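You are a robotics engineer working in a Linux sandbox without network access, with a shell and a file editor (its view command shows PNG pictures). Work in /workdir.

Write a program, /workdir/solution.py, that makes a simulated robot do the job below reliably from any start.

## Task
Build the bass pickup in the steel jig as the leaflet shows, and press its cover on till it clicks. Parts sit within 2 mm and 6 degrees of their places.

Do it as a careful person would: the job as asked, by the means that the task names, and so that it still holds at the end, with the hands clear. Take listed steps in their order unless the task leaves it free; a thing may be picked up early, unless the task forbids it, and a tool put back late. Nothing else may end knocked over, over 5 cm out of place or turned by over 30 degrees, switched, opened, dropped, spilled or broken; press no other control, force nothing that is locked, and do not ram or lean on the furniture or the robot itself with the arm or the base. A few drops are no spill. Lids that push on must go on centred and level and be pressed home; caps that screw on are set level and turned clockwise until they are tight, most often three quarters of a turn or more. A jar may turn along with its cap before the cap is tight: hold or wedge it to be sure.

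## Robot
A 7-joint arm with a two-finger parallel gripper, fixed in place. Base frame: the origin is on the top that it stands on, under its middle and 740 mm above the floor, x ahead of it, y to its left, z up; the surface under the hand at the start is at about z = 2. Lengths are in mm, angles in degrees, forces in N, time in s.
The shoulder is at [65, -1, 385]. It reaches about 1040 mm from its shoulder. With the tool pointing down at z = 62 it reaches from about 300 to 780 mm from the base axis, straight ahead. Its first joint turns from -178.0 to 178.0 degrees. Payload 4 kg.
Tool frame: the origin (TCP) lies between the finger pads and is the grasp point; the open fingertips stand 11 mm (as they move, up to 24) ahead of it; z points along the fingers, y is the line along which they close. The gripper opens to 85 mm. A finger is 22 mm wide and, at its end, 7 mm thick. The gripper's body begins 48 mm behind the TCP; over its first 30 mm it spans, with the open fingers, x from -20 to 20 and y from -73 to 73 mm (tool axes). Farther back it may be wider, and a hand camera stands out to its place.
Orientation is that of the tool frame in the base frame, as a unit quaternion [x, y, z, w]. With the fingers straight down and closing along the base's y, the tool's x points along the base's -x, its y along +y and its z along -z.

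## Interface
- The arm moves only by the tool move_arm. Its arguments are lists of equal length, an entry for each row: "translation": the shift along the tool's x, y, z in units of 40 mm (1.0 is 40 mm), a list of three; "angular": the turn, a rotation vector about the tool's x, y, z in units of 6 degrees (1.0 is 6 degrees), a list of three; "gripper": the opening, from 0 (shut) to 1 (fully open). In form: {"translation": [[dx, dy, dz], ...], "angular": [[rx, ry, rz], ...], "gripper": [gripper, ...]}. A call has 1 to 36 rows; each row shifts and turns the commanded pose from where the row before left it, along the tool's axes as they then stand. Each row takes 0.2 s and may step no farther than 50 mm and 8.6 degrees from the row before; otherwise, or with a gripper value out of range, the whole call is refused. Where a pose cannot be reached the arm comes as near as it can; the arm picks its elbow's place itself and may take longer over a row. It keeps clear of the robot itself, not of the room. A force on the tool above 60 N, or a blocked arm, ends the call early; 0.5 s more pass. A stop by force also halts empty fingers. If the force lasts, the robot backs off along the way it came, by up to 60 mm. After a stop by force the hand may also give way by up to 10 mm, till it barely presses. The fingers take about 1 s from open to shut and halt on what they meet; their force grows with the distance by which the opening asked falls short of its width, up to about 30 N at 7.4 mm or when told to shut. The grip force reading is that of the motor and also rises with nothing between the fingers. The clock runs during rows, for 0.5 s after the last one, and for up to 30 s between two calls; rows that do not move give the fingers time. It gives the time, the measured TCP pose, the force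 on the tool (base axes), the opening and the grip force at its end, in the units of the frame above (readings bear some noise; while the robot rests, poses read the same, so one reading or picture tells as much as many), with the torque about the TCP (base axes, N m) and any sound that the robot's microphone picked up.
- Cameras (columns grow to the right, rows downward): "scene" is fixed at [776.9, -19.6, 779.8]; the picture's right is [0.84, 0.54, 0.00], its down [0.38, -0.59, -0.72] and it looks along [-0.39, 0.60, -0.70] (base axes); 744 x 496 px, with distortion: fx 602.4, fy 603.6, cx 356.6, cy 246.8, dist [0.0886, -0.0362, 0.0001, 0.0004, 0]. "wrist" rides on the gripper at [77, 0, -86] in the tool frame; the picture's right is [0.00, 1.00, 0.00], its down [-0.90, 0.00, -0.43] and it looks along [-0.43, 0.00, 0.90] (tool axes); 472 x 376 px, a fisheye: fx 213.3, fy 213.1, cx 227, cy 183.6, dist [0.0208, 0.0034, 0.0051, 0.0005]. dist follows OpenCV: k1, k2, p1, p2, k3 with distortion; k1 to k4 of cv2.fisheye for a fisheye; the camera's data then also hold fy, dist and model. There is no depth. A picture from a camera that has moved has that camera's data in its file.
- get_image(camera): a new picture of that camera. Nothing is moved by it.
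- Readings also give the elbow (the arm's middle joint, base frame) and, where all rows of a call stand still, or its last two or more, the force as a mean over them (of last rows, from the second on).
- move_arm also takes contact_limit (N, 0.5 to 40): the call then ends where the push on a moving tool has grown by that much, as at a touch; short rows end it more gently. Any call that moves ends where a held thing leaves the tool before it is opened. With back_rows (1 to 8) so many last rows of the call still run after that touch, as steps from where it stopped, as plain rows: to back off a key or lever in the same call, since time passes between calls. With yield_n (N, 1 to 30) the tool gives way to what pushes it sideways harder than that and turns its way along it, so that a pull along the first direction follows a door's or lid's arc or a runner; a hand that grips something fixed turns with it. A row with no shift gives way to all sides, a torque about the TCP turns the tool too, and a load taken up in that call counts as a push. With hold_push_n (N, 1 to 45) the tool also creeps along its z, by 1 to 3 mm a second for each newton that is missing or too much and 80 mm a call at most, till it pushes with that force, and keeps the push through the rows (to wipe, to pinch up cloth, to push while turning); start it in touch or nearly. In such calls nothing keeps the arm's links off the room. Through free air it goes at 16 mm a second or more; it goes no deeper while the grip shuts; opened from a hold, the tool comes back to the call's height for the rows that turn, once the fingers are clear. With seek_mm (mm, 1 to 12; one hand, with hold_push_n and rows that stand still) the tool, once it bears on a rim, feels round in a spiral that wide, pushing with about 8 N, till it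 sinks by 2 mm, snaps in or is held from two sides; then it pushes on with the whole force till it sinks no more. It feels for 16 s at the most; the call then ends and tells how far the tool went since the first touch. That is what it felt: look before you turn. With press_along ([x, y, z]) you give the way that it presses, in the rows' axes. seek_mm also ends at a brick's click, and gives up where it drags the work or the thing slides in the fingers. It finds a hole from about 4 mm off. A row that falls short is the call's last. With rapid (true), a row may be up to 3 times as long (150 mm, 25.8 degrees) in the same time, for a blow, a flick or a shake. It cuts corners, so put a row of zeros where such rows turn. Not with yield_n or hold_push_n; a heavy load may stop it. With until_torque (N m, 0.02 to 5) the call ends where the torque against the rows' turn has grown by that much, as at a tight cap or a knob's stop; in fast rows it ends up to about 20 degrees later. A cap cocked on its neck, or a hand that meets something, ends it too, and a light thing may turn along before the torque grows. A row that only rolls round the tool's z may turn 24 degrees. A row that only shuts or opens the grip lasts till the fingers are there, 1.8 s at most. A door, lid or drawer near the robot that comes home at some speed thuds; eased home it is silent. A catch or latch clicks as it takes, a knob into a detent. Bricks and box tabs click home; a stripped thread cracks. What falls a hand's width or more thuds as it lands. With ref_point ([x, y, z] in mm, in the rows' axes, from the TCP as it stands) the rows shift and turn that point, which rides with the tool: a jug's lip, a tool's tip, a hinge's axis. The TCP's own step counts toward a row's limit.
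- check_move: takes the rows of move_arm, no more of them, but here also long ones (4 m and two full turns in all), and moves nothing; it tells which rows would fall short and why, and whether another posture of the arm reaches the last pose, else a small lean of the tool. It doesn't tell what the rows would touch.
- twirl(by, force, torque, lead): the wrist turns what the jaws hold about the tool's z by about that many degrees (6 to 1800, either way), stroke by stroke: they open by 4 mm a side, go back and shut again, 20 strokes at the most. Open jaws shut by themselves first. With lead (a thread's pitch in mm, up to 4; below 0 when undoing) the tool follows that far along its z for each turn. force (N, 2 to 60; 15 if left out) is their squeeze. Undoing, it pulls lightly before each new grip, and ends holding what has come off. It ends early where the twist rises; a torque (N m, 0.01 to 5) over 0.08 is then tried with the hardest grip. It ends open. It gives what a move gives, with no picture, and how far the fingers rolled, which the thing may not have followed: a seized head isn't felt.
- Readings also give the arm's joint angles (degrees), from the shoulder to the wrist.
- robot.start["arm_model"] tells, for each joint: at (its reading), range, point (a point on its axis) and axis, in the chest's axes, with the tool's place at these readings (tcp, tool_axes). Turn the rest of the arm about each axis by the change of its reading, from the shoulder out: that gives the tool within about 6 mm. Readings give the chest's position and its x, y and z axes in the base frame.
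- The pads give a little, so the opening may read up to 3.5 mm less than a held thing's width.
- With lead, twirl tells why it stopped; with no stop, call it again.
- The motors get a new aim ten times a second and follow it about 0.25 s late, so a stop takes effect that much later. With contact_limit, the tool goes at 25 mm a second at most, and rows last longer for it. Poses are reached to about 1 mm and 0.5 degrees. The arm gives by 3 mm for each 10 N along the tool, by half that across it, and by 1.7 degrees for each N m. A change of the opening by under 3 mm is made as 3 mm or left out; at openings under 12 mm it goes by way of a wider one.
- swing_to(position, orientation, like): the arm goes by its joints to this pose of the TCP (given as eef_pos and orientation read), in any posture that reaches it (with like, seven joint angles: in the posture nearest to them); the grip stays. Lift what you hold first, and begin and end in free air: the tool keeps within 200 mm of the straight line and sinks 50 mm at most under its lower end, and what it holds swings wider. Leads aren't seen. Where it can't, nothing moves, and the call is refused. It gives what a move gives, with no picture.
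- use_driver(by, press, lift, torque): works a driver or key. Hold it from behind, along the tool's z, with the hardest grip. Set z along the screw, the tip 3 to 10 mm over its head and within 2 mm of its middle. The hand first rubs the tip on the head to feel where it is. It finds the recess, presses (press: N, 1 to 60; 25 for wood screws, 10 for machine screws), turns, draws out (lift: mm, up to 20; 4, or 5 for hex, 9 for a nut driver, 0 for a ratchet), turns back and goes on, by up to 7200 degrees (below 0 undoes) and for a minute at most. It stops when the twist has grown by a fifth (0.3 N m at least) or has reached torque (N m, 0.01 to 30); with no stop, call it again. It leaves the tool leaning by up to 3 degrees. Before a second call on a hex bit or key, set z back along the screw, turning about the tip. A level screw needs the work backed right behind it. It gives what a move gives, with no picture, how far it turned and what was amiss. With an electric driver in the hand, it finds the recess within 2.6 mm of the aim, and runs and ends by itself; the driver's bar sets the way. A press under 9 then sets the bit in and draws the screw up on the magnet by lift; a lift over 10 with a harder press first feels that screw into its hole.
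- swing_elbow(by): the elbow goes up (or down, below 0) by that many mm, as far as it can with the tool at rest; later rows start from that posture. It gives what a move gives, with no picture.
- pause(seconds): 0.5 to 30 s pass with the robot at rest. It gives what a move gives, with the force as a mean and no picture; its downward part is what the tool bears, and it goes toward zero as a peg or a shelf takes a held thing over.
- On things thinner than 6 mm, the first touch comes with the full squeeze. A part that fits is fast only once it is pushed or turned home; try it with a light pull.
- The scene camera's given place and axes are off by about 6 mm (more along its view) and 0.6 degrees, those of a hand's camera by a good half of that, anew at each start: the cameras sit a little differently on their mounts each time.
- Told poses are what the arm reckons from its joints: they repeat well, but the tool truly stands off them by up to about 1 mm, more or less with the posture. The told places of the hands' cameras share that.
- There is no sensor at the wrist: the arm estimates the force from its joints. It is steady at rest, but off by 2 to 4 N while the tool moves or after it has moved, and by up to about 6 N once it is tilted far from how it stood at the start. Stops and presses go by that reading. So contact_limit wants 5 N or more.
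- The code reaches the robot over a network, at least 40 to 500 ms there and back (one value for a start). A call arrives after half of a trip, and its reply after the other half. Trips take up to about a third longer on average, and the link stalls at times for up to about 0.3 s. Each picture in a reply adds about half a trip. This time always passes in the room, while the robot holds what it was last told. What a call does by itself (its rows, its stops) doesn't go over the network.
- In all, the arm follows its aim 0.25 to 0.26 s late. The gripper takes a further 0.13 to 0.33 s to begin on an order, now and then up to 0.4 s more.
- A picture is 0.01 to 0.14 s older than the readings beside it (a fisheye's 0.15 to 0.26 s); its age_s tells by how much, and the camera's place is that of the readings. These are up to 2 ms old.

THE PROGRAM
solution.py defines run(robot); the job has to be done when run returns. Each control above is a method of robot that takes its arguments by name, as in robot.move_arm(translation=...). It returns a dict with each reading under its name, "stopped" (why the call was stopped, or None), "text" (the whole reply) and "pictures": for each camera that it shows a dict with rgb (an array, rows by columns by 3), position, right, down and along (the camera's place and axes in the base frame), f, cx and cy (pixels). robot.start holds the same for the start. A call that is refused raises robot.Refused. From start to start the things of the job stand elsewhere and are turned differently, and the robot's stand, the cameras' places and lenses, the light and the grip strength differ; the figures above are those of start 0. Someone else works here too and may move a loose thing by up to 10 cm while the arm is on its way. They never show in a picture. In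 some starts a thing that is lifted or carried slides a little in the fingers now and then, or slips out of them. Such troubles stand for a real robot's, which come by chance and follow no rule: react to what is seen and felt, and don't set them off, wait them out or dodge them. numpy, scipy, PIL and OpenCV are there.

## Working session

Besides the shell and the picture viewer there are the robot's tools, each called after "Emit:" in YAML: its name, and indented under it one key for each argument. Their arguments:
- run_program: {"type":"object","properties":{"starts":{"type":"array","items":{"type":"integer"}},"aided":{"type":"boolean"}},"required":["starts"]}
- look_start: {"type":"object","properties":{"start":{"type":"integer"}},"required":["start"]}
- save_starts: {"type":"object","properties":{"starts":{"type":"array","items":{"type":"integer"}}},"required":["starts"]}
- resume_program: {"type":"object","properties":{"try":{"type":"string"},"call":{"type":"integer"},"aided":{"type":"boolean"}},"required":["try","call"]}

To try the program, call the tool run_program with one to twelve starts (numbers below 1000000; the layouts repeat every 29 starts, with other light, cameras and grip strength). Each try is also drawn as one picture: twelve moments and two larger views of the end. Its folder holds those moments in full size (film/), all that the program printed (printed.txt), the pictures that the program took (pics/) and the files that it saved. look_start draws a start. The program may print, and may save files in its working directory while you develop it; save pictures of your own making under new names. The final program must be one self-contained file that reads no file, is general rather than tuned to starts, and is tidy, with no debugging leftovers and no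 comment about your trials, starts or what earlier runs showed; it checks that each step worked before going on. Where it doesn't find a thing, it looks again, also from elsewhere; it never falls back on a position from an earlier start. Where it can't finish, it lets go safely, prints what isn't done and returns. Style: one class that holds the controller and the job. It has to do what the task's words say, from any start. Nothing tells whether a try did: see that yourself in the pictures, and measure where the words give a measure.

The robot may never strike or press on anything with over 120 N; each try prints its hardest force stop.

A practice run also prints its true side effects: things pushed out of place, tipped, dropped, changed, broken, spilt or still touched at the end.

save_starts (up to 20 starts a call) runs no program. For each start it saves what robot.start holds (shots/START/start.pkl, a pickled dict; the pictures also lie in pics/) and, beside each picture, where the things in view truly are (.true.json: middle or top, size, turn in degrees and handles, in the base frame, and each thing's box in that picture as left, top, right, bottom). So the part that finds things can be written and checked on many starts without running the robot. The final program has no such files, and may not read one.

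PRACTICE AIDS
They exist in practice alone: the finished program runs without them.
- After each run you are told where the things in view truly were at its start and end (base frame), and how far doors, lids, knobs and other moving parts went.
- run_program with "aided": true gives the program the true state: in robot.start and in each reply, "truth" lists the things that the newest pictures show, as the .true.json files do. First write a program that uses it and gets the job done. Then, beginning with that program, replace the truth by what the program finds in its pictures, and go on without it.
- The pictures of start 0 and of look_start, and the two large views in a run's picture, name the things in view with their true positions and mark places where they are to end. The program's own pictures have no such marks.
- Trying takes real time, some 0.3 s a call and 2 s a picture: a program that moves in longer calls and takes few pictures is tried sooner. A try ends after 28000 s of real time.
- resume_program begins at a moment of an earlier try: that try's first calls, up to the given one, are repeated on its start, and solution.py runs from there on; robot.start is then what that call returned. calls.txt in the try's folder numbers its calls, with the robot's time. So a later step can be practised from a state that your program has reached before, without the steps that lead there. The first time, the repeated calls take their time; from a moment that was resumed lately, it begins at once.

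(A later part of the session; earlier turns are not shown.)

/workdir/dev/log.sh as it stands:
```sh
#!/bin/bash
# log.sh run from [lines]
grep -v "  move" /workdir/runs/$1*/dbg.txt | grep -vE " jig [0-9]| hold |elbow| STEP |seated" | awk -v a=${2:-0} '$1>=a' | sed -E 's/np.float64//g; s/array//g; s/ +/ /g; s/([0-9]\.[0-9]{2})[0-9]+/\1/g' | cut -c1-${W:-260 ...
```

Emit:
run_program:
  starts: [162,163,164,165,166,167,168,169,170,171,172,173]

```text
start 162: the program ran to its end; ended at 610 s after 340 calls; force stops 0; side effects: none; picture: runs/033_start162/film.png
truly, at the start (base frame, mm): pickup jig middle [689.0, 60.0, 23.0], turned 45.0 degrees; bar magnet middle [502.0, 14.0, 21.0], turned 45.0 degrees; base plate middle [641.0, 223.0, 18.0], turned -81.0 degrees; wound coil middle [833.0, 62.0, 14.0], turned -156.0 degrees; wound coil middle [884.0, 165.0, 17.0], turned -97.0 degrees; pole piece middle [693.0, -79.0, 7.0], turned -134.0 degrees; pole piece middle [793.0, 10.0, 12.0], turned -134.0 degrees; pole piece middle [545.0, -9.0, 20.0], turned -160.0 degrees; pole piece middle [561.0, -136.0, 20.0], turned -125.0 degrees; pole piece middle [530.0, -59.0, 20.0], turned 113.0 degrees; pole piece middle [728.0, 175.0, 20.0], turned -123.0 degrees; pole piece middle [737.0, -42.0, 12.0], turned -46.0 degrees; pole piece middle [489.0, -89.0, 7.0], turned -45.0 degrees; bass pickup cover middle [794.0, 230.0, 18.0], turned 154.0 degrees; polish bottle middle [502.0, -177.0, 52.0], turned 45.0 degrees; fret oil bottle middle [551.0, -226.0, 43.0], turned 45.0 degrees
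truly, at the end (base frame, mm): pickup jig middle [690.0, 60.0, 23.0], turned 45.0 degrees; base plate middle [691.0, 60.0, 34.0], turned -135.0 degrees; pole piece middle [718.0, 72.0, 38.0], turned 151.0 degrees; pole piece middle [678.0, 32.0, 38.0], turned -135.0 degrees; pole piece middle [676.0, 60.0, 38.0], turned -167.0 degrees; pole piece middle [691.0, 45.0, 38.0], turned -61.0 degrees; pole piece middle [690.0, 74.0, 38.0], turned 101.0 degrees; pole piece middle [705.0, 59.0, 38.0], turned -89.0 degrees; pole piece middle [663.0, 47.0, 38.0], turned -76.0 degrees; pole piece middle [703.0, 87.0, 38.0], turned 79.0 degrees; bass pickup cover middle [691.0, 60.0, 38.0], turned -135.0 degrees; blue job board middle [668.0, 81.0, 10.0], turned 45.0 degrees; polish bottle middle [502.0, -177.0, 52.0], turned 45.0 degrees; fret oil bottle middle [551.0, -226.0, 43.0], turned 45.0 degrees; pick tin middle [443.0, -224.0, 30.0], turned 45.0 degrees; orange duster middle [352.0, -115.0, 22.0], its own corners [[295.0, -103.0, 1.0], [327.0, -33.0, 3.0], [363.0, -167.0, 31.0], [346.0, -212.0, 1.0]], 20% lying open
Setback: stopped in row 9: the held thing left the tool; the commanded pose is now the measured one.
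A magnet lies amiss and has to be taken up again.
The pickup is built and its cover has clicked.

start 163: the program ran to its end; ended at 463 s after 265 calls; force stops 0; side effects: none; picture: runs/033_start163/film.png
truly, at the start (base frame, mm): pickup jig middle [395.0, 530.0, 23.0], turned 90.0 degrees; bar magnet middle [295.0, 365.0, 21.0], turned 90.0 degrees; base plate middle [260.0, 486.0, 22.0], turned -88.0 degrees; wound coil middle [504.0, 728.0, 14.0], turned -151.0 degrees; wound coil middle [395.0, 695.0, 17.0], turned 90.0 degrees; pole piece middle [495.0, 321.0, 7.0], turned 90.0 degrees; pole piece middle [328.0, 272.0, 12.0], turned 10.0 degrees; pole piece middle [299.0, 631.0, 20.0], turned -147.0 degrees; pole piece middle [466.0, 550.0, 20.0], turned 55.0 degrees; pole piece middle [333.0, 600.0, 20.0], turned -16.0 degrees; pole piece middle [329.0, 346.0, 20.0], turned -174.0 degrees; pole piece middle [371.0, 403.0, 20.0], turned 89.0 degrees; pole piece middle [504.0, 525.0, 12.0], turned 3.0 degrees; bass pickup cover middle [315.0, 695.0, 18.0], turned 90.0 degrees; polish bottle middle [430.0, 230.0, 52.0], turned 90.0 degrees; fret oil bottle middle [499.0, 230.0, 43.0], turned 90.0 degrees
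truly, at the end (base frame, mm): pickup jig middle [395.0, 530.0, 23.0], turned 90.0 degrees; base plate middle [396.0, 531.0, 34.0], turned 90.0 degrees; pole piece middle [385.0, 559.0, 38.0], turned 45.0 degrees; pole piece middle [385.0, 540.0, 38.0], turned -21.0 degrees; pole piece middle [385.0, 521.0, 38.0], turned -164.0 degrees; pole piece middle [385.0, 503.0, 38.0], turned 13.0 degrees; pole piece middle [407.0, 521.0, 38.0], turned -14.0 degrees; pole piece middle [407.0, 560.0, 38.0], turned -135.0 degrees; pole piece middle [407.0, 540.0, 38.0], turned 126.0 degrees; pole piece middle [407.0, 503.0, 38.0], turned 12.0 degrees; bass pickup cover middle [396.0, 531.0, 38.0], turned 90.0 degrees; blue job board middle [365.0, 530.0, 10.0], turned 90.0 degrees; polish bottle middle [430.0, 230.0, 52.0], turned 90.0 degrees; fret oil bottle middle [499.0, 230.0, 43.0], turned 90.0 degrees; pick tin middle [422.0, 155.0, 30.0], turned 90.0 degrees; maple caddy middle [365.0, 908.0, 13.0], turned 90.0 degrees
The pickup is built and its cover has clicked.

start 164: the program ran to its end; ended at 444 s after 248 calls; force stops 0; side effects: none; picture: runs/033_start164/film.png
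truly, at the start (base frame, mm): pickup jig middle [469.0, 502.0, 23.0], turned -171.0 degrees; bar magnet middle [295.0, 365.0, 21.0], turned 90.0 degrees; base plate middle [226.0, 468.0, 12.0], turned -91.0 degrees; wound coil middle [495.0, 700.0, 14.0], turned 67.0 degrees; wound coil middle [335.0, 641.0, 17.0], turned 126.0 degrees; pole piece middle [433.0, 276.0, 12.0], turned -98.0 degrees; pole piece middle [340.0, 393.0, 20.0], turned 92.0 degrees; pole piece middle [461.0, 605.0, 20.0], turned -177.0 degrees; pole piece middle [308.0, 488.0, 20.0], turned 80.0 degrees; pole piece middle [423.0, 323.0, 20.0], turned 10.0 degrees; pole piece middle [349.0, 495.0, 20.0], turned -98.0 degrees; pole piece middle [500.0, 295.0, 12.0], turned -92.0 degrees; pole piece middle [249.0, 624.0, 20.0], turned -8.0 degrees; bass pickup cover middle [227.0, 685.0, 16.0], turned 8.0 degrees; leaflet middle [-96.0, 604.0, 133.0], turned 108.0 degrees
truly, at the end (base frame, mm): pickup jig middle [469.0, 503.0, 23.0], turned -170.0 degrees; base plate middle [470.0, 503.0, 34.0], turned -171.0 degrees; pole piece middle [444.0, 488.0, 38.0], turned -100.0 degrees; pole piece middle [481.0, 494.0, 38.0], turned 101.0 degrees; pole piece middle [497.0, 518.0, 38.0], turned -178.0 degrees; pole piece middle [440.0, 509.0, 38.0], turned 37.0 degrees; pole piece middle [463.0, 491.0, 38.0], turned 15.0 degrees; pole piece middle [459.0, 512.0, 38.0], turned -156.0 degrees; pole piece middle [500.0, 497.0, 38.0], turned -50.0 degrees; pole piece middle [478.0, 515.0, 38.0], turned -65.0 degrees; bass pickup cover middle [470.0, 503.0, 38.0], turned 10.0 degrees; blue job board middle [365.0, 530.0, 10.0], turned 90.0 degrees; polish bottle middle [430.0, 230.0, 52.0],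 turned 90.0 degrees; fret oil bottle middle [499.0, 230.0, 43.0], turned 90.0 degrees; wax jar middle [499.0, 155.0, 25.0], turned 90.0 degrees; pick tin middle [422.0, 155.0, 30.0], turned 90.0 degrees
The pickup is built and its cover has clicked.

start 165: the program ran to its end; ended at 595 s after 307 calls; force stops 0; side effects: none; picture: runs/033_start165/film.png
truly, at the start (base frame, mm): pickup jig middle [413.0, 604.0, 23.0], turned 46.0 degrees; bar magnet middle [245.0, 415.0, 21.0], turned 90.0 degrees; base plate middle [192.0, 628.0, 19.0], turned -177.0 degrees; wound coil middle [400.0, 745.0, 17.0], turned 90.0 degrees; wound coil middle [308.0, 728.0, 17.0], turned 23.0 degrees; pole piece middle [288.0, 474.0, 20.0], turned -26.0 degrees; pole piece middle [202.0, 521.0, 20.0], turned -3.0 degrees; pole piece middle [453.0, 429.0, 12.0], turned -170.0 degrees; pole piece middle [222.0, 323.0, 12.0], turned 46.0 degrees; pole piece middle [184.0, 567.0, 12.0], turned -32.0 degrees; pole piece middle [402.0, 332.0, 7.0], turned -180.0 degrees; pole piece middle [211.0, 419.0, 20.0], turned 97.0 degrees; pole piece middle [334.0, 330.0, 7.0], turned 180.0 degrees; bass pickup cover middle [176.0, 731.0, 15.0], turned 110.0 degrees; leaflet middle [-124.0, 712.0, 133.0], turned 83.0 degrees; blue job board middle [315.0, 580.0, 10.0], turned 90.0 degrees
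truly, at the end (base frame, mm): pickup jig middle [414.0, 605.0, 23.0], turned 46.0 degrees; base plate middle [414.0, 605.0, 34.0], turned 46.0 degrees; pole piece middle [428.0, 605.0, 38.0], turned 28.0 degrees; pole piece middle [413.0, 620.0, 38.0], turned -24.0 degrees; pole piece middle [442.0, 619.0, 38.0], turned -164.0 degrees; pole piece middle [415.0, 592.0, 38.0], turned 101.0 degrees; pole piece middle [427.0, 634.0, 38.0], turned -43.0 degrees; pole piece middle [402.0, 578.0, 38.0], turned 160.0 degrees; pole piece middle [400.0, 607.0, 38.0], turned 57.0 degrees; pole piece middle [387.0, 593.0, 38.0], turned 104.0 degrees; bass pickup cover middle [414.0, 605.0, 38.0], turned 44.0 degrees; blue job board middle [315.0, 580.0, 10.0], turned 90.0 degrees; polish bottle middle [380.0, 280.0, 52.0], turned 90.0 degrees; fret oil bottle middle [449.0, 280.0, 43.0], turned 90.0 degrees; maple caddy middle [315.0, 958.0, 13.0], turned 90.0 degrees; wax jar middle [449.0, 205.0, 25.0], turned 90.0 degrees
Setback: stopped in row 5: the held thing left the tool; the commanded pose is now the measured one.
The pickup is built and its cover has clicked.

start 166: the program ran to its end; ended at 431 s after 260 calls; force stops 0; side effects: none; picture: runs/033_start166/film.png
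truly, at the start (base frame, mm): pickup jig middle [345.0, 580.0, 23.0], turned 90.0 degrees; bar magnet middle [245.0, 415.0, 21.0], turned 90.0 degrees; base plate middle [233.0, 580.0, 24.0], turned 90.0 degrees; wound coil middle [442.0, 667.0, 15.0], turned 175.0 degrees; wound coil middle [375.0, 805.0, 17.0], turned 178.0 degrees; pole piece middle [248.0, 349.0, 20.0], turned 179.0 degrees; pole piece middle [295.0, 427.0, 20.0], turned -120.0 degrees; pole piece middle [180.0, 555.0, 12.0], turned 53.0 degrees; pole piece middle [354.0, 473.0, 20.0], turned -112.0 degrees; pole piece middle [420.0, 607.0, 20.0], turned 106.0 degrees; pole piece middle [443.0, 366.0, 12.0], turned -51.0 degrees; pole piece middle [320.0, 461.0, 20.0], turned 37.0 degrees; pole piece middle [269.0, 674.0, 20.0], turned 115.0 degrees; bass pickup cover middle [254.0, 785.0, 18.0], turned 76.0 degrees; wax jar middle [449.0, 205.0, 25.0], turned 90.0 degrees; pick tin middle [372.0, 205.0, 30.0], turned 90.0 degrees
truly, at the end (base frame, mm): pickup jig middle [345.0, 580.0, 23.0], turned 90.0 degrees; base plate middle [345.0, 581.0, 34.0], turned 90.0 degrees; pole piece middle [334.0, 572.0, 38.0], turned -123.0 degrees; pole piece middle [334.0, 591.0, 38.0], turned -108.0 degrees; pole piece middle [356.0, 553.0, 38.0], turned 48.0 degrees; pole piece middle [334.0, 610.0, 38.0], turned -86.0 degrees; pole piece middle [334.0, 553.0, 38.0], turned 133.0 degrees; pole piece middle [356.0, 591.0, 38.0], turned -18.0 degrees; pole piece middle [356.0, 610.0, 38.0], turned 64.0 degrees; pole piece middle [356.0, 572.0, 38.0], turned 120.0 degrees; bass pickup cover middle [345.0, 581.0, 38.0], turned 90.0 degrees; blue job board middle [315.0, 580.0, 10.0], turned 90.0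 degrees; polish bottle middle [380.0, 280.0, 52.0], turned 90.0 degrees; fret oil bottle middle [449.0, 280.0, 43.0], turned 90.0 degrees; pick tin middle [372.0, 205.0, 30.0], turned 90.0 degrees; orange duster middle [230.0, 218.0, 22.0], its own corners [[181.0, 186.0, 1.0], [155.0, 258.0, 3.0], [275.0, 188.0, 31.0], [295.0, 145.0, 1.0]], 20% lying open
The pickup is built and its cover has clicked.

start 167: the program ran to its end; ended at 558 s after 306 calls; force stops 0; side effects: none; picture: runs/033_start167/film.png
truly, at the start (base frame, mm): pickup jig middle [422.0, 573.0, 23.0], turned -2.0 degrees; bar magnet middle [295.0, 365.0, 21.0], turned 90.0 degrees; base plate middle [234.0, 460.0, 15.0], turned -3.0 degrees; wound coil middle [487.0, 672.0, 16.0], turned -46.0 degrees; wound coil middle [378.0, 730.0, 17.0], turned -61.0 degrees; pole piece middle [338.0, 425.0, 20.0], turned -124.0 degrees; pole piece middle [298.0, 279.0, 12.0], turned 107.0 degrees; pole piece middle [331.0, 725.0, 20.0], turned 174.0 degrees; pole piece middle [359.0, 634.0, 20.0], turned -43.0 degrees; pole piece middle [478.0, 400.0, 20.0], turned 128.0 degrees; pole piece middle [477.0, 501.0, 20.0], turned 126.0 degrees; pole piece middle [350.0, 275.0, 12.0], turned -86.0 degrees; pole piece middle [313.0, 651.0, 20.0], turned -52.0 degrees; bass pickup cover middle [273.0, 578.0, 18.0], turned 11.0 degrees; fret oil bottle middle [499.0, 230.0, 43.0], turned 90.0 degrees; polish bottle middle [430.0, 230.0, 52.0], turned 90.0 degrees
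truly, at the end (base frame, mm): pickup jig middle [422.0, 574.0, 23.0], turned -2.0 degrees; base plate middle [423.0, 573.0, 34.0], turned 178.0 degrees; pole piece middle [413.0, 563.0, 38.0], turned -113.0 degrees; pole piece middle [414.0, 585.0, 38.0], turned 29.0 degrees; pole piece middle [452.0, 583.0, 38.0], turned 161.0 degrees; pole piece middle [433.0, 584.0, 38.0], turned -132.0 degrees; pole piece middle [451.0, 562.0, 38.0], turned 151.0 degrees; pole piece middle [432.0, 563.0, 38.0], turned 124.0 degrees; pole piece middle [394.0, 564.0, 38.0], turned -45.0 degrees; pole piece middle [395.0, 585.0, 38.0], turned -132.0 degrees; bass pickup cover middle [423.0, 573.0, 38.0], turned -3.0 degrees; blue job board middle [365.0, 530.0, 10.0], turned 90.0 degrees; polish bottle middle [430.0, 230.0, 52.0], turned 90.0 degrees; maple caddy middle [365.0, 908.0, 13.0], turned 90.0 degrees; fret oil bottle middle [499.0, 230.0, 43.0], turned 90.0 degrees; pick tin middle [422.0, 155.0, 30.0], turned 90.0 degrees
Setback: stopped in row 6: the held thing left the tool; the commanded pose is now the measured one.
Setback: stopped in row 13: the held thing left the tool; the commanded pose is now the measured one.
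The pickup is built and its cover has clicked.

start 168: the program ran to its end; ended at 409 s after 229 calls; force stops 0; side effects: none; picture: runs/033_start168/film.png
truly, at the start (base frame, mm): pickup jig middle [445.0, 430.0, 23.0], turned 90.0 degrees; bar magnet middle [345.0, 265.0, 21.0], turned 90.0 degrees; base plate middle [333.0, 430.0, 24.0], turned 90.0 degrees; wound coil middle [449.0, 569.0, 17.0], turned 134.0 degrees; wound coil middle [547.0, 485.0, 14.0], turned -14.0 degrees; pole piece middle [414.0, 238.0, 20.0], turned 139.0 degrees; pole piece middle [280.0, 443.0, 12.0], turned -142.0 degrees; pole piece middle [530.0, 345.0, 20.0], turned 116.0 degrees; pole piece middle [388.0, 528.0, 20.0], turned -125.0 degrees; pole piece middle [279.0, 509.0, 12.0], turned -178.0 degrees; pole piece middle [547.0, 258.0, 12.0], turned 58.0 degrees; pole piece middle [358.0, 199.0, 20.0], turned 82.0 degrees; pole piece middle [377.0, 330.0, 20.0], turned -143.0 degrees; bass pickup cover middle [278.0, 593.0, 15.0], turned -99.0 degrees; blue job board middle [415.0, 430.0, 10.0], turned 90.0 degrees; polish bottle middle [480.0, 130.0, 52.0], turned 90.0 degrees
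truly, at the end (base frame, mm): pickup jig middle [445.0, 430.0, 23.0], turned 90.0 degrees; base plate middle [446.0, 430.0, 34.0], turned 90.0 degrees; pole piece middle [435.0, 458.0, 38.0], turned -133.0 degrees; pole piece middle [435.0, 420.0, 38.0], turned -141.0 degrees; pole piece middle [456.0, 459.0, 38.0], turned 165.0 degrees; pole piece middle [457.0, 439.0, 38.0], turned -99.0 degrees; pole piece middle [457.0, 420.0, 38.0], turned -144.0 degrees; pole piece middle [457.0, 402.0, 38.0], turned 74.0 degrees; pole piece middle [435.0, 402.0, 38.0], turned 74.0 degrees; pole piece middle [435.0, 439.0, 38.0], turned -150.0 degrees; bass pickup cover middle [446.0, 430.0, 38.0], turned -90.0 degrees; blue job board middle [415.0, 430.0, 10.0], turned 90.0 degrees; polish bottle middle [480.0, 130.0, 52.0], turned 90.0 degrees; fret oil bottle middle [549.0, 130.0, 43.0], turned 90.0 degrees; pick tin middle [472.0, 55.0, 30.0], turned 90.0 degrees; orange duster middle [330.0, 68.0, 22.0], its own corners [[281.0, 36.0, 1.0], [255.0, 108.0, 3.0], [375.0, 38.0, 31.0], [395.0, -5.0, 1.0]], 20% lying open
The pickup is built and its cover has clicked.

start 169: the program ran to its end; ended at 521 s after 286 calls; force stops 0; side effects: none; picture: runs/033_start169/film.png
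truly, at the start (base frame, mm): pickup jig middle [345.0, 530.0, 23.0], turned 90.0 degrees; bar magnet middle [245.0, 365.0, 21.0], turned 90.0 degrees; base plate middle [178.0, 511.0, 18.0], turned -23.0 degrees; wound coil middle [441.0, 555.0, 15.0], turned 140.0 degrees; wound coil middle [183.0, 639.0, 14.0], turned 165.0 degrees; pole piece middle [240.0, 289.0, 12.0], turned 37.0 degrees; pole piece middle [412.0, 444.0, 20.0], turned -18.0 degrees; pole piece middle [354.0, 284.0, 12.0], turned -124.0 degrees; pole piece middle [254.0, 446.0, 20.0], turned 8.0 degrees; pole piece middle [224.0, 577.0, 20.0], turned -73.0 degrees; pole piece middle [290.0, 430.0, 20.0], turned -142.0 degrees; pole piece middle [180.0, 356.0, 12.0], turned -113.0 degrees; pole piece middle [323.0, 415.0, 20.0], turned -6.0 degrees; bass pickup cover middle [389.0, 711.0, 18.0], turned 82.0 degrees; polish bottle middle [380.0, 230.0, 52.0], turned 90.0 degrees; orange duster middle [230.0, 168.0, 22.0], its own corners [[181.0, 136.0, 1.0], [155.0, 208.0, 3.0], [275.0, 138.0, 31.0], [295.0, 95.0, 1.0]], 20% lying open
truly, at the end (base frame, mm): pickup jig middle [345.0, 530.0, 23.0], turned 90.0 degrees; base plate middle [345.0, 531.0, 34.0], turned -90.0 degrees; pole piece middle [335.0, 502.0, 38.0], turned 15.0 degrees; pole piece middle [335.0, 559.0, 38.0], turned -14.0 degrees; pole piece middle [335.0, 521.0, 38.0], turned -56.0 degrees; pole piece middle [356.0, 521.0, 38.0], turned 46.0 degrees; pole piece middle [356.0, 559.0, 38.0], turned -45.0 degrees; pole piece middle [335.0, 540.0, 38.0], turned -132.0 degrees; pole piece middle [356.0, 502.0, 38.0], turned -109.0 degrees; pole piece middle [356.0, 540.0, 38.0], turned 41.0 degrees; bass pickup cover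 middle [345.0, 531.0, 38.0], turned 90.0 degrees; blue job board middle [315.0, 530.0, 10.0], turned 90.0 degrees; polish bottle middle [380.0, 230.0, 52.0], turned 90.0 degrees; fret oil bottle middle [449.0, 230.0, 43.0], turned 90.0 degrees; pick tin middle [372.0, 155.0, 30.0], turned 90.0 degrees; orange duster middle [230.0, 168.0, 22.0], its own corners [[181.0, 136.0, 1.0], [155.0, 208.0, 3.0], [275.0, 138.0, 31.0], [295.0, 95.0, 1.0]], 20% lying open
Setback: the coil is not where it was.
Setback: stopped in row 12: the held thing left the tool; the commanded pose is now the measured one.
The pickup is built and its cover has clicked.

start 170: the program ran to its end; ended at 467 s after 256 calls; force stops 0; side effects: none; picture: runs/033_start170/film.png
truly, at the start (base frame, mm): pickup jig middle [366.0, 553.0, 23.0], turned -124.0 degrees; bar magnet middle [245.0, 365.0, 21.0], turned 90.0 degrees; base plate middle [196.0, 560.0, 19.0], turned -40.0 degrees; wound coil middle [400.0, 695.0, 17.0], turned 90.0 degrees; wound coil middle [334.0, 748.0, 17.0], turned 93.0 degrees; pole piece middle [341.0, 444.0, 20.0], turned -95.0 degrees; pole piece middle [198.0, 439.0, 20.0], turned -15.0 degrees; pole piece middle [283.0, 346.0, 20.0], turned -114.0 degrees; pole piece middle [429.0, 413.0, 20.0], turned 178.0 degrees; pole piece middle [397.0, 445.0, 20.0], turned -170.0 degrees; pole piece middle [388.0, 272.0, 12.0], turned -4.0 degrees; pole piece middle [198.0, 410.0, 20.0], turned 84.0 degrees; pole piece middle [371.0, 407.0, 20.0], turned 124.0 degrees; bass pickup cover middle [246.0, 716.0, 18.0], turned 93.0 degrees; leaflet middle [-49.0, 540.0, 133.0], turned 90.0 degrees; blue job board middle [315.0, 530.0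, 10.0], turned 90.0 degrees
truly, at the end (base frame, mm): pickup jig middle [366.0, 554.0, 23.0], turned -124.0 degrees; base plate middle [367.0, 554.0, 34.0], turned -124.0 degrees; pole piece middle [392.0, 572.0, 38.0], turned 0.0 degrees; pole piece middle [370.0, 540.0, 38.0], turned -30.0 degrees; pole piece middle [374.0, 584.0, 38.0], turned -107.0 degrees; pole piece middle [381.0, 556.0, 38.0], turned -167.0 degrees; pole piece middle [363.0, 569.0, 38.0], turned -165.0 degrees; pole piece middle [360.0, 525.0, 38.0], turned -48.0 degrees; pole piece middle [353.0, 553.0, 38.0], turned 64.0 degrees; pole piece middle [342.0, 537.0, 38.0], turned 132.0 degrees; bass pickup cover middle [367.0, 554.0, 38.0], turned 56.0 degrees; blue job board middle [315.0, 530.0, 10.0], turned 90.0 degrees; polish bottle middle [380.0, 230.0, 52.0], turned 90.0 degrees; fret oil bottle middle [449.0, 230.0, 43.0], turned 90.0 degrees; maple caddy middle [315.0, 908.0, 13.0], turned 90.0 degrees; leaflet middle [-49.0, 540.0, 133.0], turned 90.0 degrees
The pickup is built and its cover has clicked.

start 171: the program ran to its end; ended at 455 s after 255 calls; force stops 0; side effects: none; picture: runs/033_start171/film.png
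truly, at the start (base frame, mm): pickup jig middle [430.0, 502.0, 23.0], turned -102.0 degrees; bar magnet middle [295.0, 365.0, 21.0], turned 90.0 degrees; base plate middle [283.0, 530.0, 24.0], turned 90.0 degrees; wound coil middle [489.0, 693.0, 15.0], turned -134.0 degrees; wound coil middle [367.0, 720.0, 17.0], turned 152.0 degrees; pole piece middle [348.0, 458.0, 20.0], turned -92.0 degrees; pole piece middle [341.0, 403.0, 20.0], turned 53.0 degrees; pole piece middle [333.0, 604.0, 20.0], turned 122.0 degrees; pole piece middle [253.0, 357.0, 20.0], turned -13.0 degrees; pole piece middle [479.0, 317.0, 20.0], turned 68.0 degrees; pole piece middle [230.0, 569.0, 12.0], turned -136.0 degrees; pole piece middle [346.0, 283.0, 12.0], turned -67.0 degrees; pole piece middle [373.0, 337.0, 20.0], turned -82.0 degrees; bass pickup cover middle [260.0, 723.0, 18.0], turned 141.0 degrees; blue job board middle [365.0, 530.0, 10.0], turned 90.0 degrees; polish bottle middle [430.0, 230.0, 52.0], turned 90.0 degrees
truly, at the end (base frame, mm): pickup jig middle [431.0, 503.0, 23.0], turned -102.0 degrees; base plate middle [431.0, 503.0, 34.0], turned 78.0 degrees; pole piece middle [440.0, 492.0, 38.0], turned -104.0 degrees; pole piece middle [444.0, 511.0, 38.0], turned 69.0 degrees; pole piece middle [426.0, 533.0, 38.0], turned 86.0 degrees; pole piece middle [422.0, 515.0, 38.0], turned 1.0 degrees; pole piece middle [415.0, 477.0, 38.0], turned 90.0 degrees; pole piece middle [448.0, 529.0, 38.0], turned 167.0 degrees; pole piece middle [418.0, 496.0, 38.0], turned -16.0 degrees; pole piece middle [436.0, 473.0, 38.0], turned -84.0 degrees; bass pickup cover middle [431.0, 503.0, 38.0], turned 79.0 degrees; blue job board middle [365.0, 530.0, 10.0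], turned 90.0 degrees; polish bottle middle [430.0, 230.0, 52.0], turned 90.0 degrees; fret oil bottle middle [499.0, 230.0, 43.0], turned 90.0 degrees; pick tin middle [422.0, 155.0, 30.0], turned 90.0 degrees; wax jar middle [499.0, 155.0, 25.0], turned 90.0 degrees
The pickup is built and its cover has clicked.

start 172: the program ran to its end; ended at 426 s after 229 calls; force stops 0; side effects: none; picture: runs/033_start172/film.png
truly, at the start (base frame, mm): pickup jig middle [429.0, 405.0, 23.0], turned 115.0 degrees; bar magnet middle [345.0, 265.0, 21.0], turned 90.0 degrees; base plate middle [294.0, 398.0, 18.0], turned -120.0 degrees; wound coil middle [527.0, 572.0, 17.0], turned 110.0 degrees; wound coil middle [448.0, 633.0, 17.0], turned -101.0 degrees; pole piece middle [276.0, 312.0, 12.0], turned 137.0 degrees; pole piece middle [513.0, 173.0, 12.0], turned -146.0 degrees; pole piece middle [551.0, 303.0, 12.0], turned -16.0 degrees; pole piece middle [471.0, 520.0, 20.0], turned -69.0 degrees; pole piece middle [432.0, 217.0, 20.0], turned -77.0 degrees; pole piece middle [426.0, 567.0, 20.0], turned -154.0 degrees; pole piece middle [387.0, 236.0, 20.0], turned -9.0 degrees; pole piece middle [548.0, 385.0, 12.0], turned -168.0 degrees; bass pickup cover middle [323.0, 546.0, 18.0], turned -149.0 degrees; leaflet middle [-48.0, 527.0, 133.0], turned 87.0 degrees; blue job board middle [415.0, 430.0, 10.0], turned 90.0 degrees
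truly, at the end (base frame, mm): pickup jig middle [429.0, 405.0, 23.0], turned 115.0 degrees; base plate middle [430.0, 405.0, 34.0], turned -65.0 degrees; pole piece middle [452.0, 384.0, 38.0], turned 128.0 degrees; pole piece middle [428.0, 436.0, 38.0], turned -112.0 degrees; pole piece middle [424.0, 392.0, 38.0], turned -8.0 degrees; pole piece middle [436.0, 419.0, 38.0], turned 11.0 degrees; pole piece middle [408.0, 427.0, 38.0], turned -89.0 degrees; pole piece middle [416.0, 410.0, 38.0], turned -157.0 degrees; pole piece middle [444.0, 402.0, 38.0], turned 69.0 degrees; pole piece middle [432.0, 375.0, 38.0], turned -176.0 degrees; bass pickup cover middle [430.0, 405.0, 38.0], turned -65.0 degrees; blue job board middle [415.0, 430.0, 10.0], turned 90.0 degrees; polish bottle middle [480.0, 130.0, 52.0], turned 90.0 degrees; fret oil bottle middle [549.0, 130.0, 43.0], turned 90.0 degrees; pick tin middle [472.0, 55.0, 30.0], turned 90.0 degrees; orange duster middle [330.0, 68.0, 22.0], its own corners [[281.0, 36.0, 1.0], [255.0, 108.0, 3.0], [375.0, 38.0, 31.0], [395.0, -5.0, 1.0]], 20% lying open
The pickup is built and its cover has clicked.

start 173: the program ran to its end; ended at 447 s after 241 calls; force stops 0; side effects: none; picture: runs/033_start173/film.png
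truly, at the start (base frame, mm): pickup jig middle [345.0, 580.0, 23.0], turned 90.0 degrees; bar magnet middle [245.0, 415.0, 21.0], turned 90.0 degrees; base plate middle [234.0, 536.0, 23.0], turned 62.0 degrees; wound coil middle [194.0, 813.0, 16.0], turned -21.0 degrees; wound coil middle [195.0, 709.0, 16.0], turned -67.0 degrees; pole piece middle [314.0, 357.0, 20.0], turned -10.0 degrees; pole piece middle [338.0, 674.0, 20.0], turned 10.0 degrees; pole piece middle [185.0, 453.0, 7.0], turned -90.0 degrees; pole piece middle [259.0, 328.0, 12.0], turned 153.0 degrees; pole piece middle [416.0, 531.0, 20.0], turned 38.0 degrees; pole piece middle [427.0, 493.0, 20.0], turned -136.0 degrees; pole piece middle [428.0, 587.0, 20.0], turned 115.0 degrees; pole piece middle [449.0, 368.0, 12.0], turned -73.0 degrees; bass pickup cover middle [298.0, 772.0, 18.0], turned 115.0 degrees; orange duster middle [230.0, 218.0, 22.0], its own corners [[181.0, 186.0, 1.0], [155.0, 258.0, 3.0], [275.0, 188.0, 31.0], [295.0, 145.0, 1.0]], 20% lying open; polish bottle middle [380.0, 280.0, 52.0], turned 90.0 degrees
truly, at the end (base frame, mm): pickup jig middle [345.0, 580.0, 23.0], turned 90.0 degrees; base plate middle [345.0, 581.0, 34.0], turned 90.0 degrees; pole piece middle [335.0, 590.0, 38.0], turned 75.0 degrees; pole piece middle [356.0, 609.0, 38.0], turned -3.0 degrees; pole piece middle [335.0, 610.0, 38.0], turned -112.0 degrees; pole piece middle [356.0, 552.0, 38.0], turned 172.0 degrees; pole piece middle [335.0, 552.0, 38.0], turned 4.0 degrees; pole piece middle [335.0, 571.0, 38.0], turned -133.0 degrees; pole piece middle [356.0, 590.0, 38.0], turned 135.0 degrees; pole piece middle [356.0, 571.0, 38.0], turned -27.0 degrees; bass pickup cover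 middle [345.0, 581.0, 38.0], turned 90.0 degrees; blue job board middle [315.0, 580.0, 10.0], turned 90.0 degrees; polish bottle middle [380.0, 280.0, 52.0], turned 90.0 degrees; fret oil bottle middle [449.0, 280.0, 43.0], turned 90.0 degrees; pick tin middle [372.0, 205.0, 30.0], turned 90.0 degrees; orange duster middle [230.0, 218.0, 22.0], its own corners [[181.0, 186.0, 1.0], [155.0, 258.0, 3.0], [275.0, 188.0, 31.0], [295.0, 145.0, 1.0]], 20% lying open
The pickup is built and its cover has clicked.
```

```bash
cd /workdir
for d in runs/033_*; do echo "$(basename $d) snaps $(grep -c snap $d/dbg.txt) thuds $(grep -c thud $d/dbg.txt) seats $(grep -c ' seat ' $d/dbg.txt) parks $(grep -c ' park ' $d/dbg.txt) minsight $(grep ' sighted' $d/dbg.txt | awk '{for(i=1;i<=NF;i++) if ($i ~ /^-?0\.[0-9]+$/ || $i=="1.0") {print $i; break}}' | sort -n | head -2 | tr '\n' ' ') minjig $(grep -E '^[0-9]+  jig' $d/dbg.txt | awk '{print $3}' | sort -n | head -1) minseated $(grep ' seated' $d/dbg.txt | awk '{print $3}' | sort -n | head -1) felt $(grep ' felt' $d/dbg.txt | awk '{print $4}' | sort -n | sed -n '1p;$p' | tr '\n' ' ')"; done; W=150 dev/log.sh 033_start162 20 22
```

```text
033_start162 snaps 1 thuds 0 seats 20 parks 3 minsight 0.47 0.48  minjig 0.42 minseated 0.51 felt -1.0 0.8 
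033_start163 snaps 1 thuds 0 seats 13 parks 2 minsight 0.54 0.57  minjig 0.4 minseated 0.5 felt -0.4 0.6 
033_start164 snaps 1 thuds 0 seats 15 parks 1 minsight 0.58 0.59  minjig 0.47 minseated 0.61 felt -0.9 0.7 
033_start165 snaps 1 thuds 0 seats 16 parks 3 minsight 0.48 0.52  minjig 0.4 minseated 0.69 felt -0.7 0.8 
033_start166 snaps 1 thuds 0 seats 14 parks 1 minsight 0.56 0.59  minjig 0.42 minseated 0.64 felt -0.5 0.6 
033_start167 snaps 1 thuds 0 seats 17 parks 0 minsight 0.57 0.59  minjig 0.41 minseated 0.74 felt -0.5 0.7 
033_start168 snaps 1 thuds 0 seats 13 parks 0 minsight 0.62 0.64  minjig 0.38 minseated 0.58 felt -0.2 0.4 
033_start169 snaps 1 thuds 0 seats 13 parks 0 minsight 0.06 0.58  minjig 0.43 minseated 0.61 felt -0.5 0.5 
033_start170 snaps 1 thuds 0 seats 20 parks 0 minsight 0.59 0.59  minjig 0.35 minseated 0.67 felt -0.7 0.4 
033_start171 snaps 1 thuds 0 seats 19 parks 0 minsight 0.55 0.57  minjig 0.4 minseated 0.65 felt -0.8 0.5 
033_start172 snaps 1 thuds 0 seats 13 parks 0 minsight 0.51 0.52  minjig 0.38 minseated 0.73 felt -0.6 0.3 
033_start173 snaps 1 thuds 0 seats 13 parks 1 minsight 0.56 0.59  minjig 0.36 minseated 0.6 felt -0.6 0.5 
24 inspected 0.81 [689.55 60.13 16.38] 0.58
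27 sighted magnet 0.91 [ 0.24 0.31 0.69 1.36 -0.57 0.04]
27 grasp [ 0.62 0. -22.02 0. -5. -0. ] 45.0 8
32 SETBACK stopped in row 9: the held thing left the tool; the commanded pose is now the measured one
51 survey plate 641,222,12 t9 0.67; cover 794,230,18 t0 0.80; coil 884,165,17 t2 0.66; coil 833,62,13 t15 0.65; pole 794,9,11 t2 0.62; pole 737,-42,11
60 on jig magnet [-58. 38. 7.] t6 s0.85 m0.61; magnet [-58. 38. 7.] t6 s0.85 m0.34; magnet [-58. 38. 7.] t7 s0.86 m0.31; magnet [ 1. -0. 11.] t1 s0.37
63 sighted magnet 0.85 [ 0.82 -1.44 3.27 -2.39 -3.73 -1.4 ]
66 sighted magnet 0.85 [ 0.55 1.9 -0.84 -4.73 2.1 1.58]
66 grasp [-16.56 0. -23.65 0. -25. -0. ] 38.0 62
76 seat magnet drop 0.8 gap -0.1 [-2.32 0.45 -0.07 0.7 0.01 0.29]
82 seat magnet drop 1.0 gap 0.4 [-2.52 0.71 0.04 0.8 -0.59 0.52]
88 seat magnet drop 1.0 gap -0.1 [-3.02 0.12 -0.35 -0.41 0.36 -0.35]
94 seat magnet drop 1.1 gap -0.2 [-3.01 0.34 -0.31 2.2 -0.09 0.57]
100 seat magnet drop 1.0 gap 2.6 [-0.72 0.76 2.35 -0.4 0.36 -0.05]
105 felt -1.5 -1.0
108 sighted plate 0.9 [ 0.14 0.08 1.06 -0.3 -0.4 -0.2 ]
108 grasp [ -0.78 -0. -16.74 0. 10. 0. ] 65.0 8
118 seat plate drop 0.0 gap -0.5 [-0.01 -0.11 -1.04 -0.07 0.5 -0.15]
123 felt -0.7 0.3
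126 sighted coil 0.73 [-0.21 0.25 -0.29 1.09 -2.24 0.22]
126 grasp [ -5.59 -4.06 -20.37 -10.99 33.83 34.86] 54.69 99
137 seat coil drop 0.0 gap 1.0 [-0.01 -0.19 0.37 -0.82 -0.87 -0.45]
```

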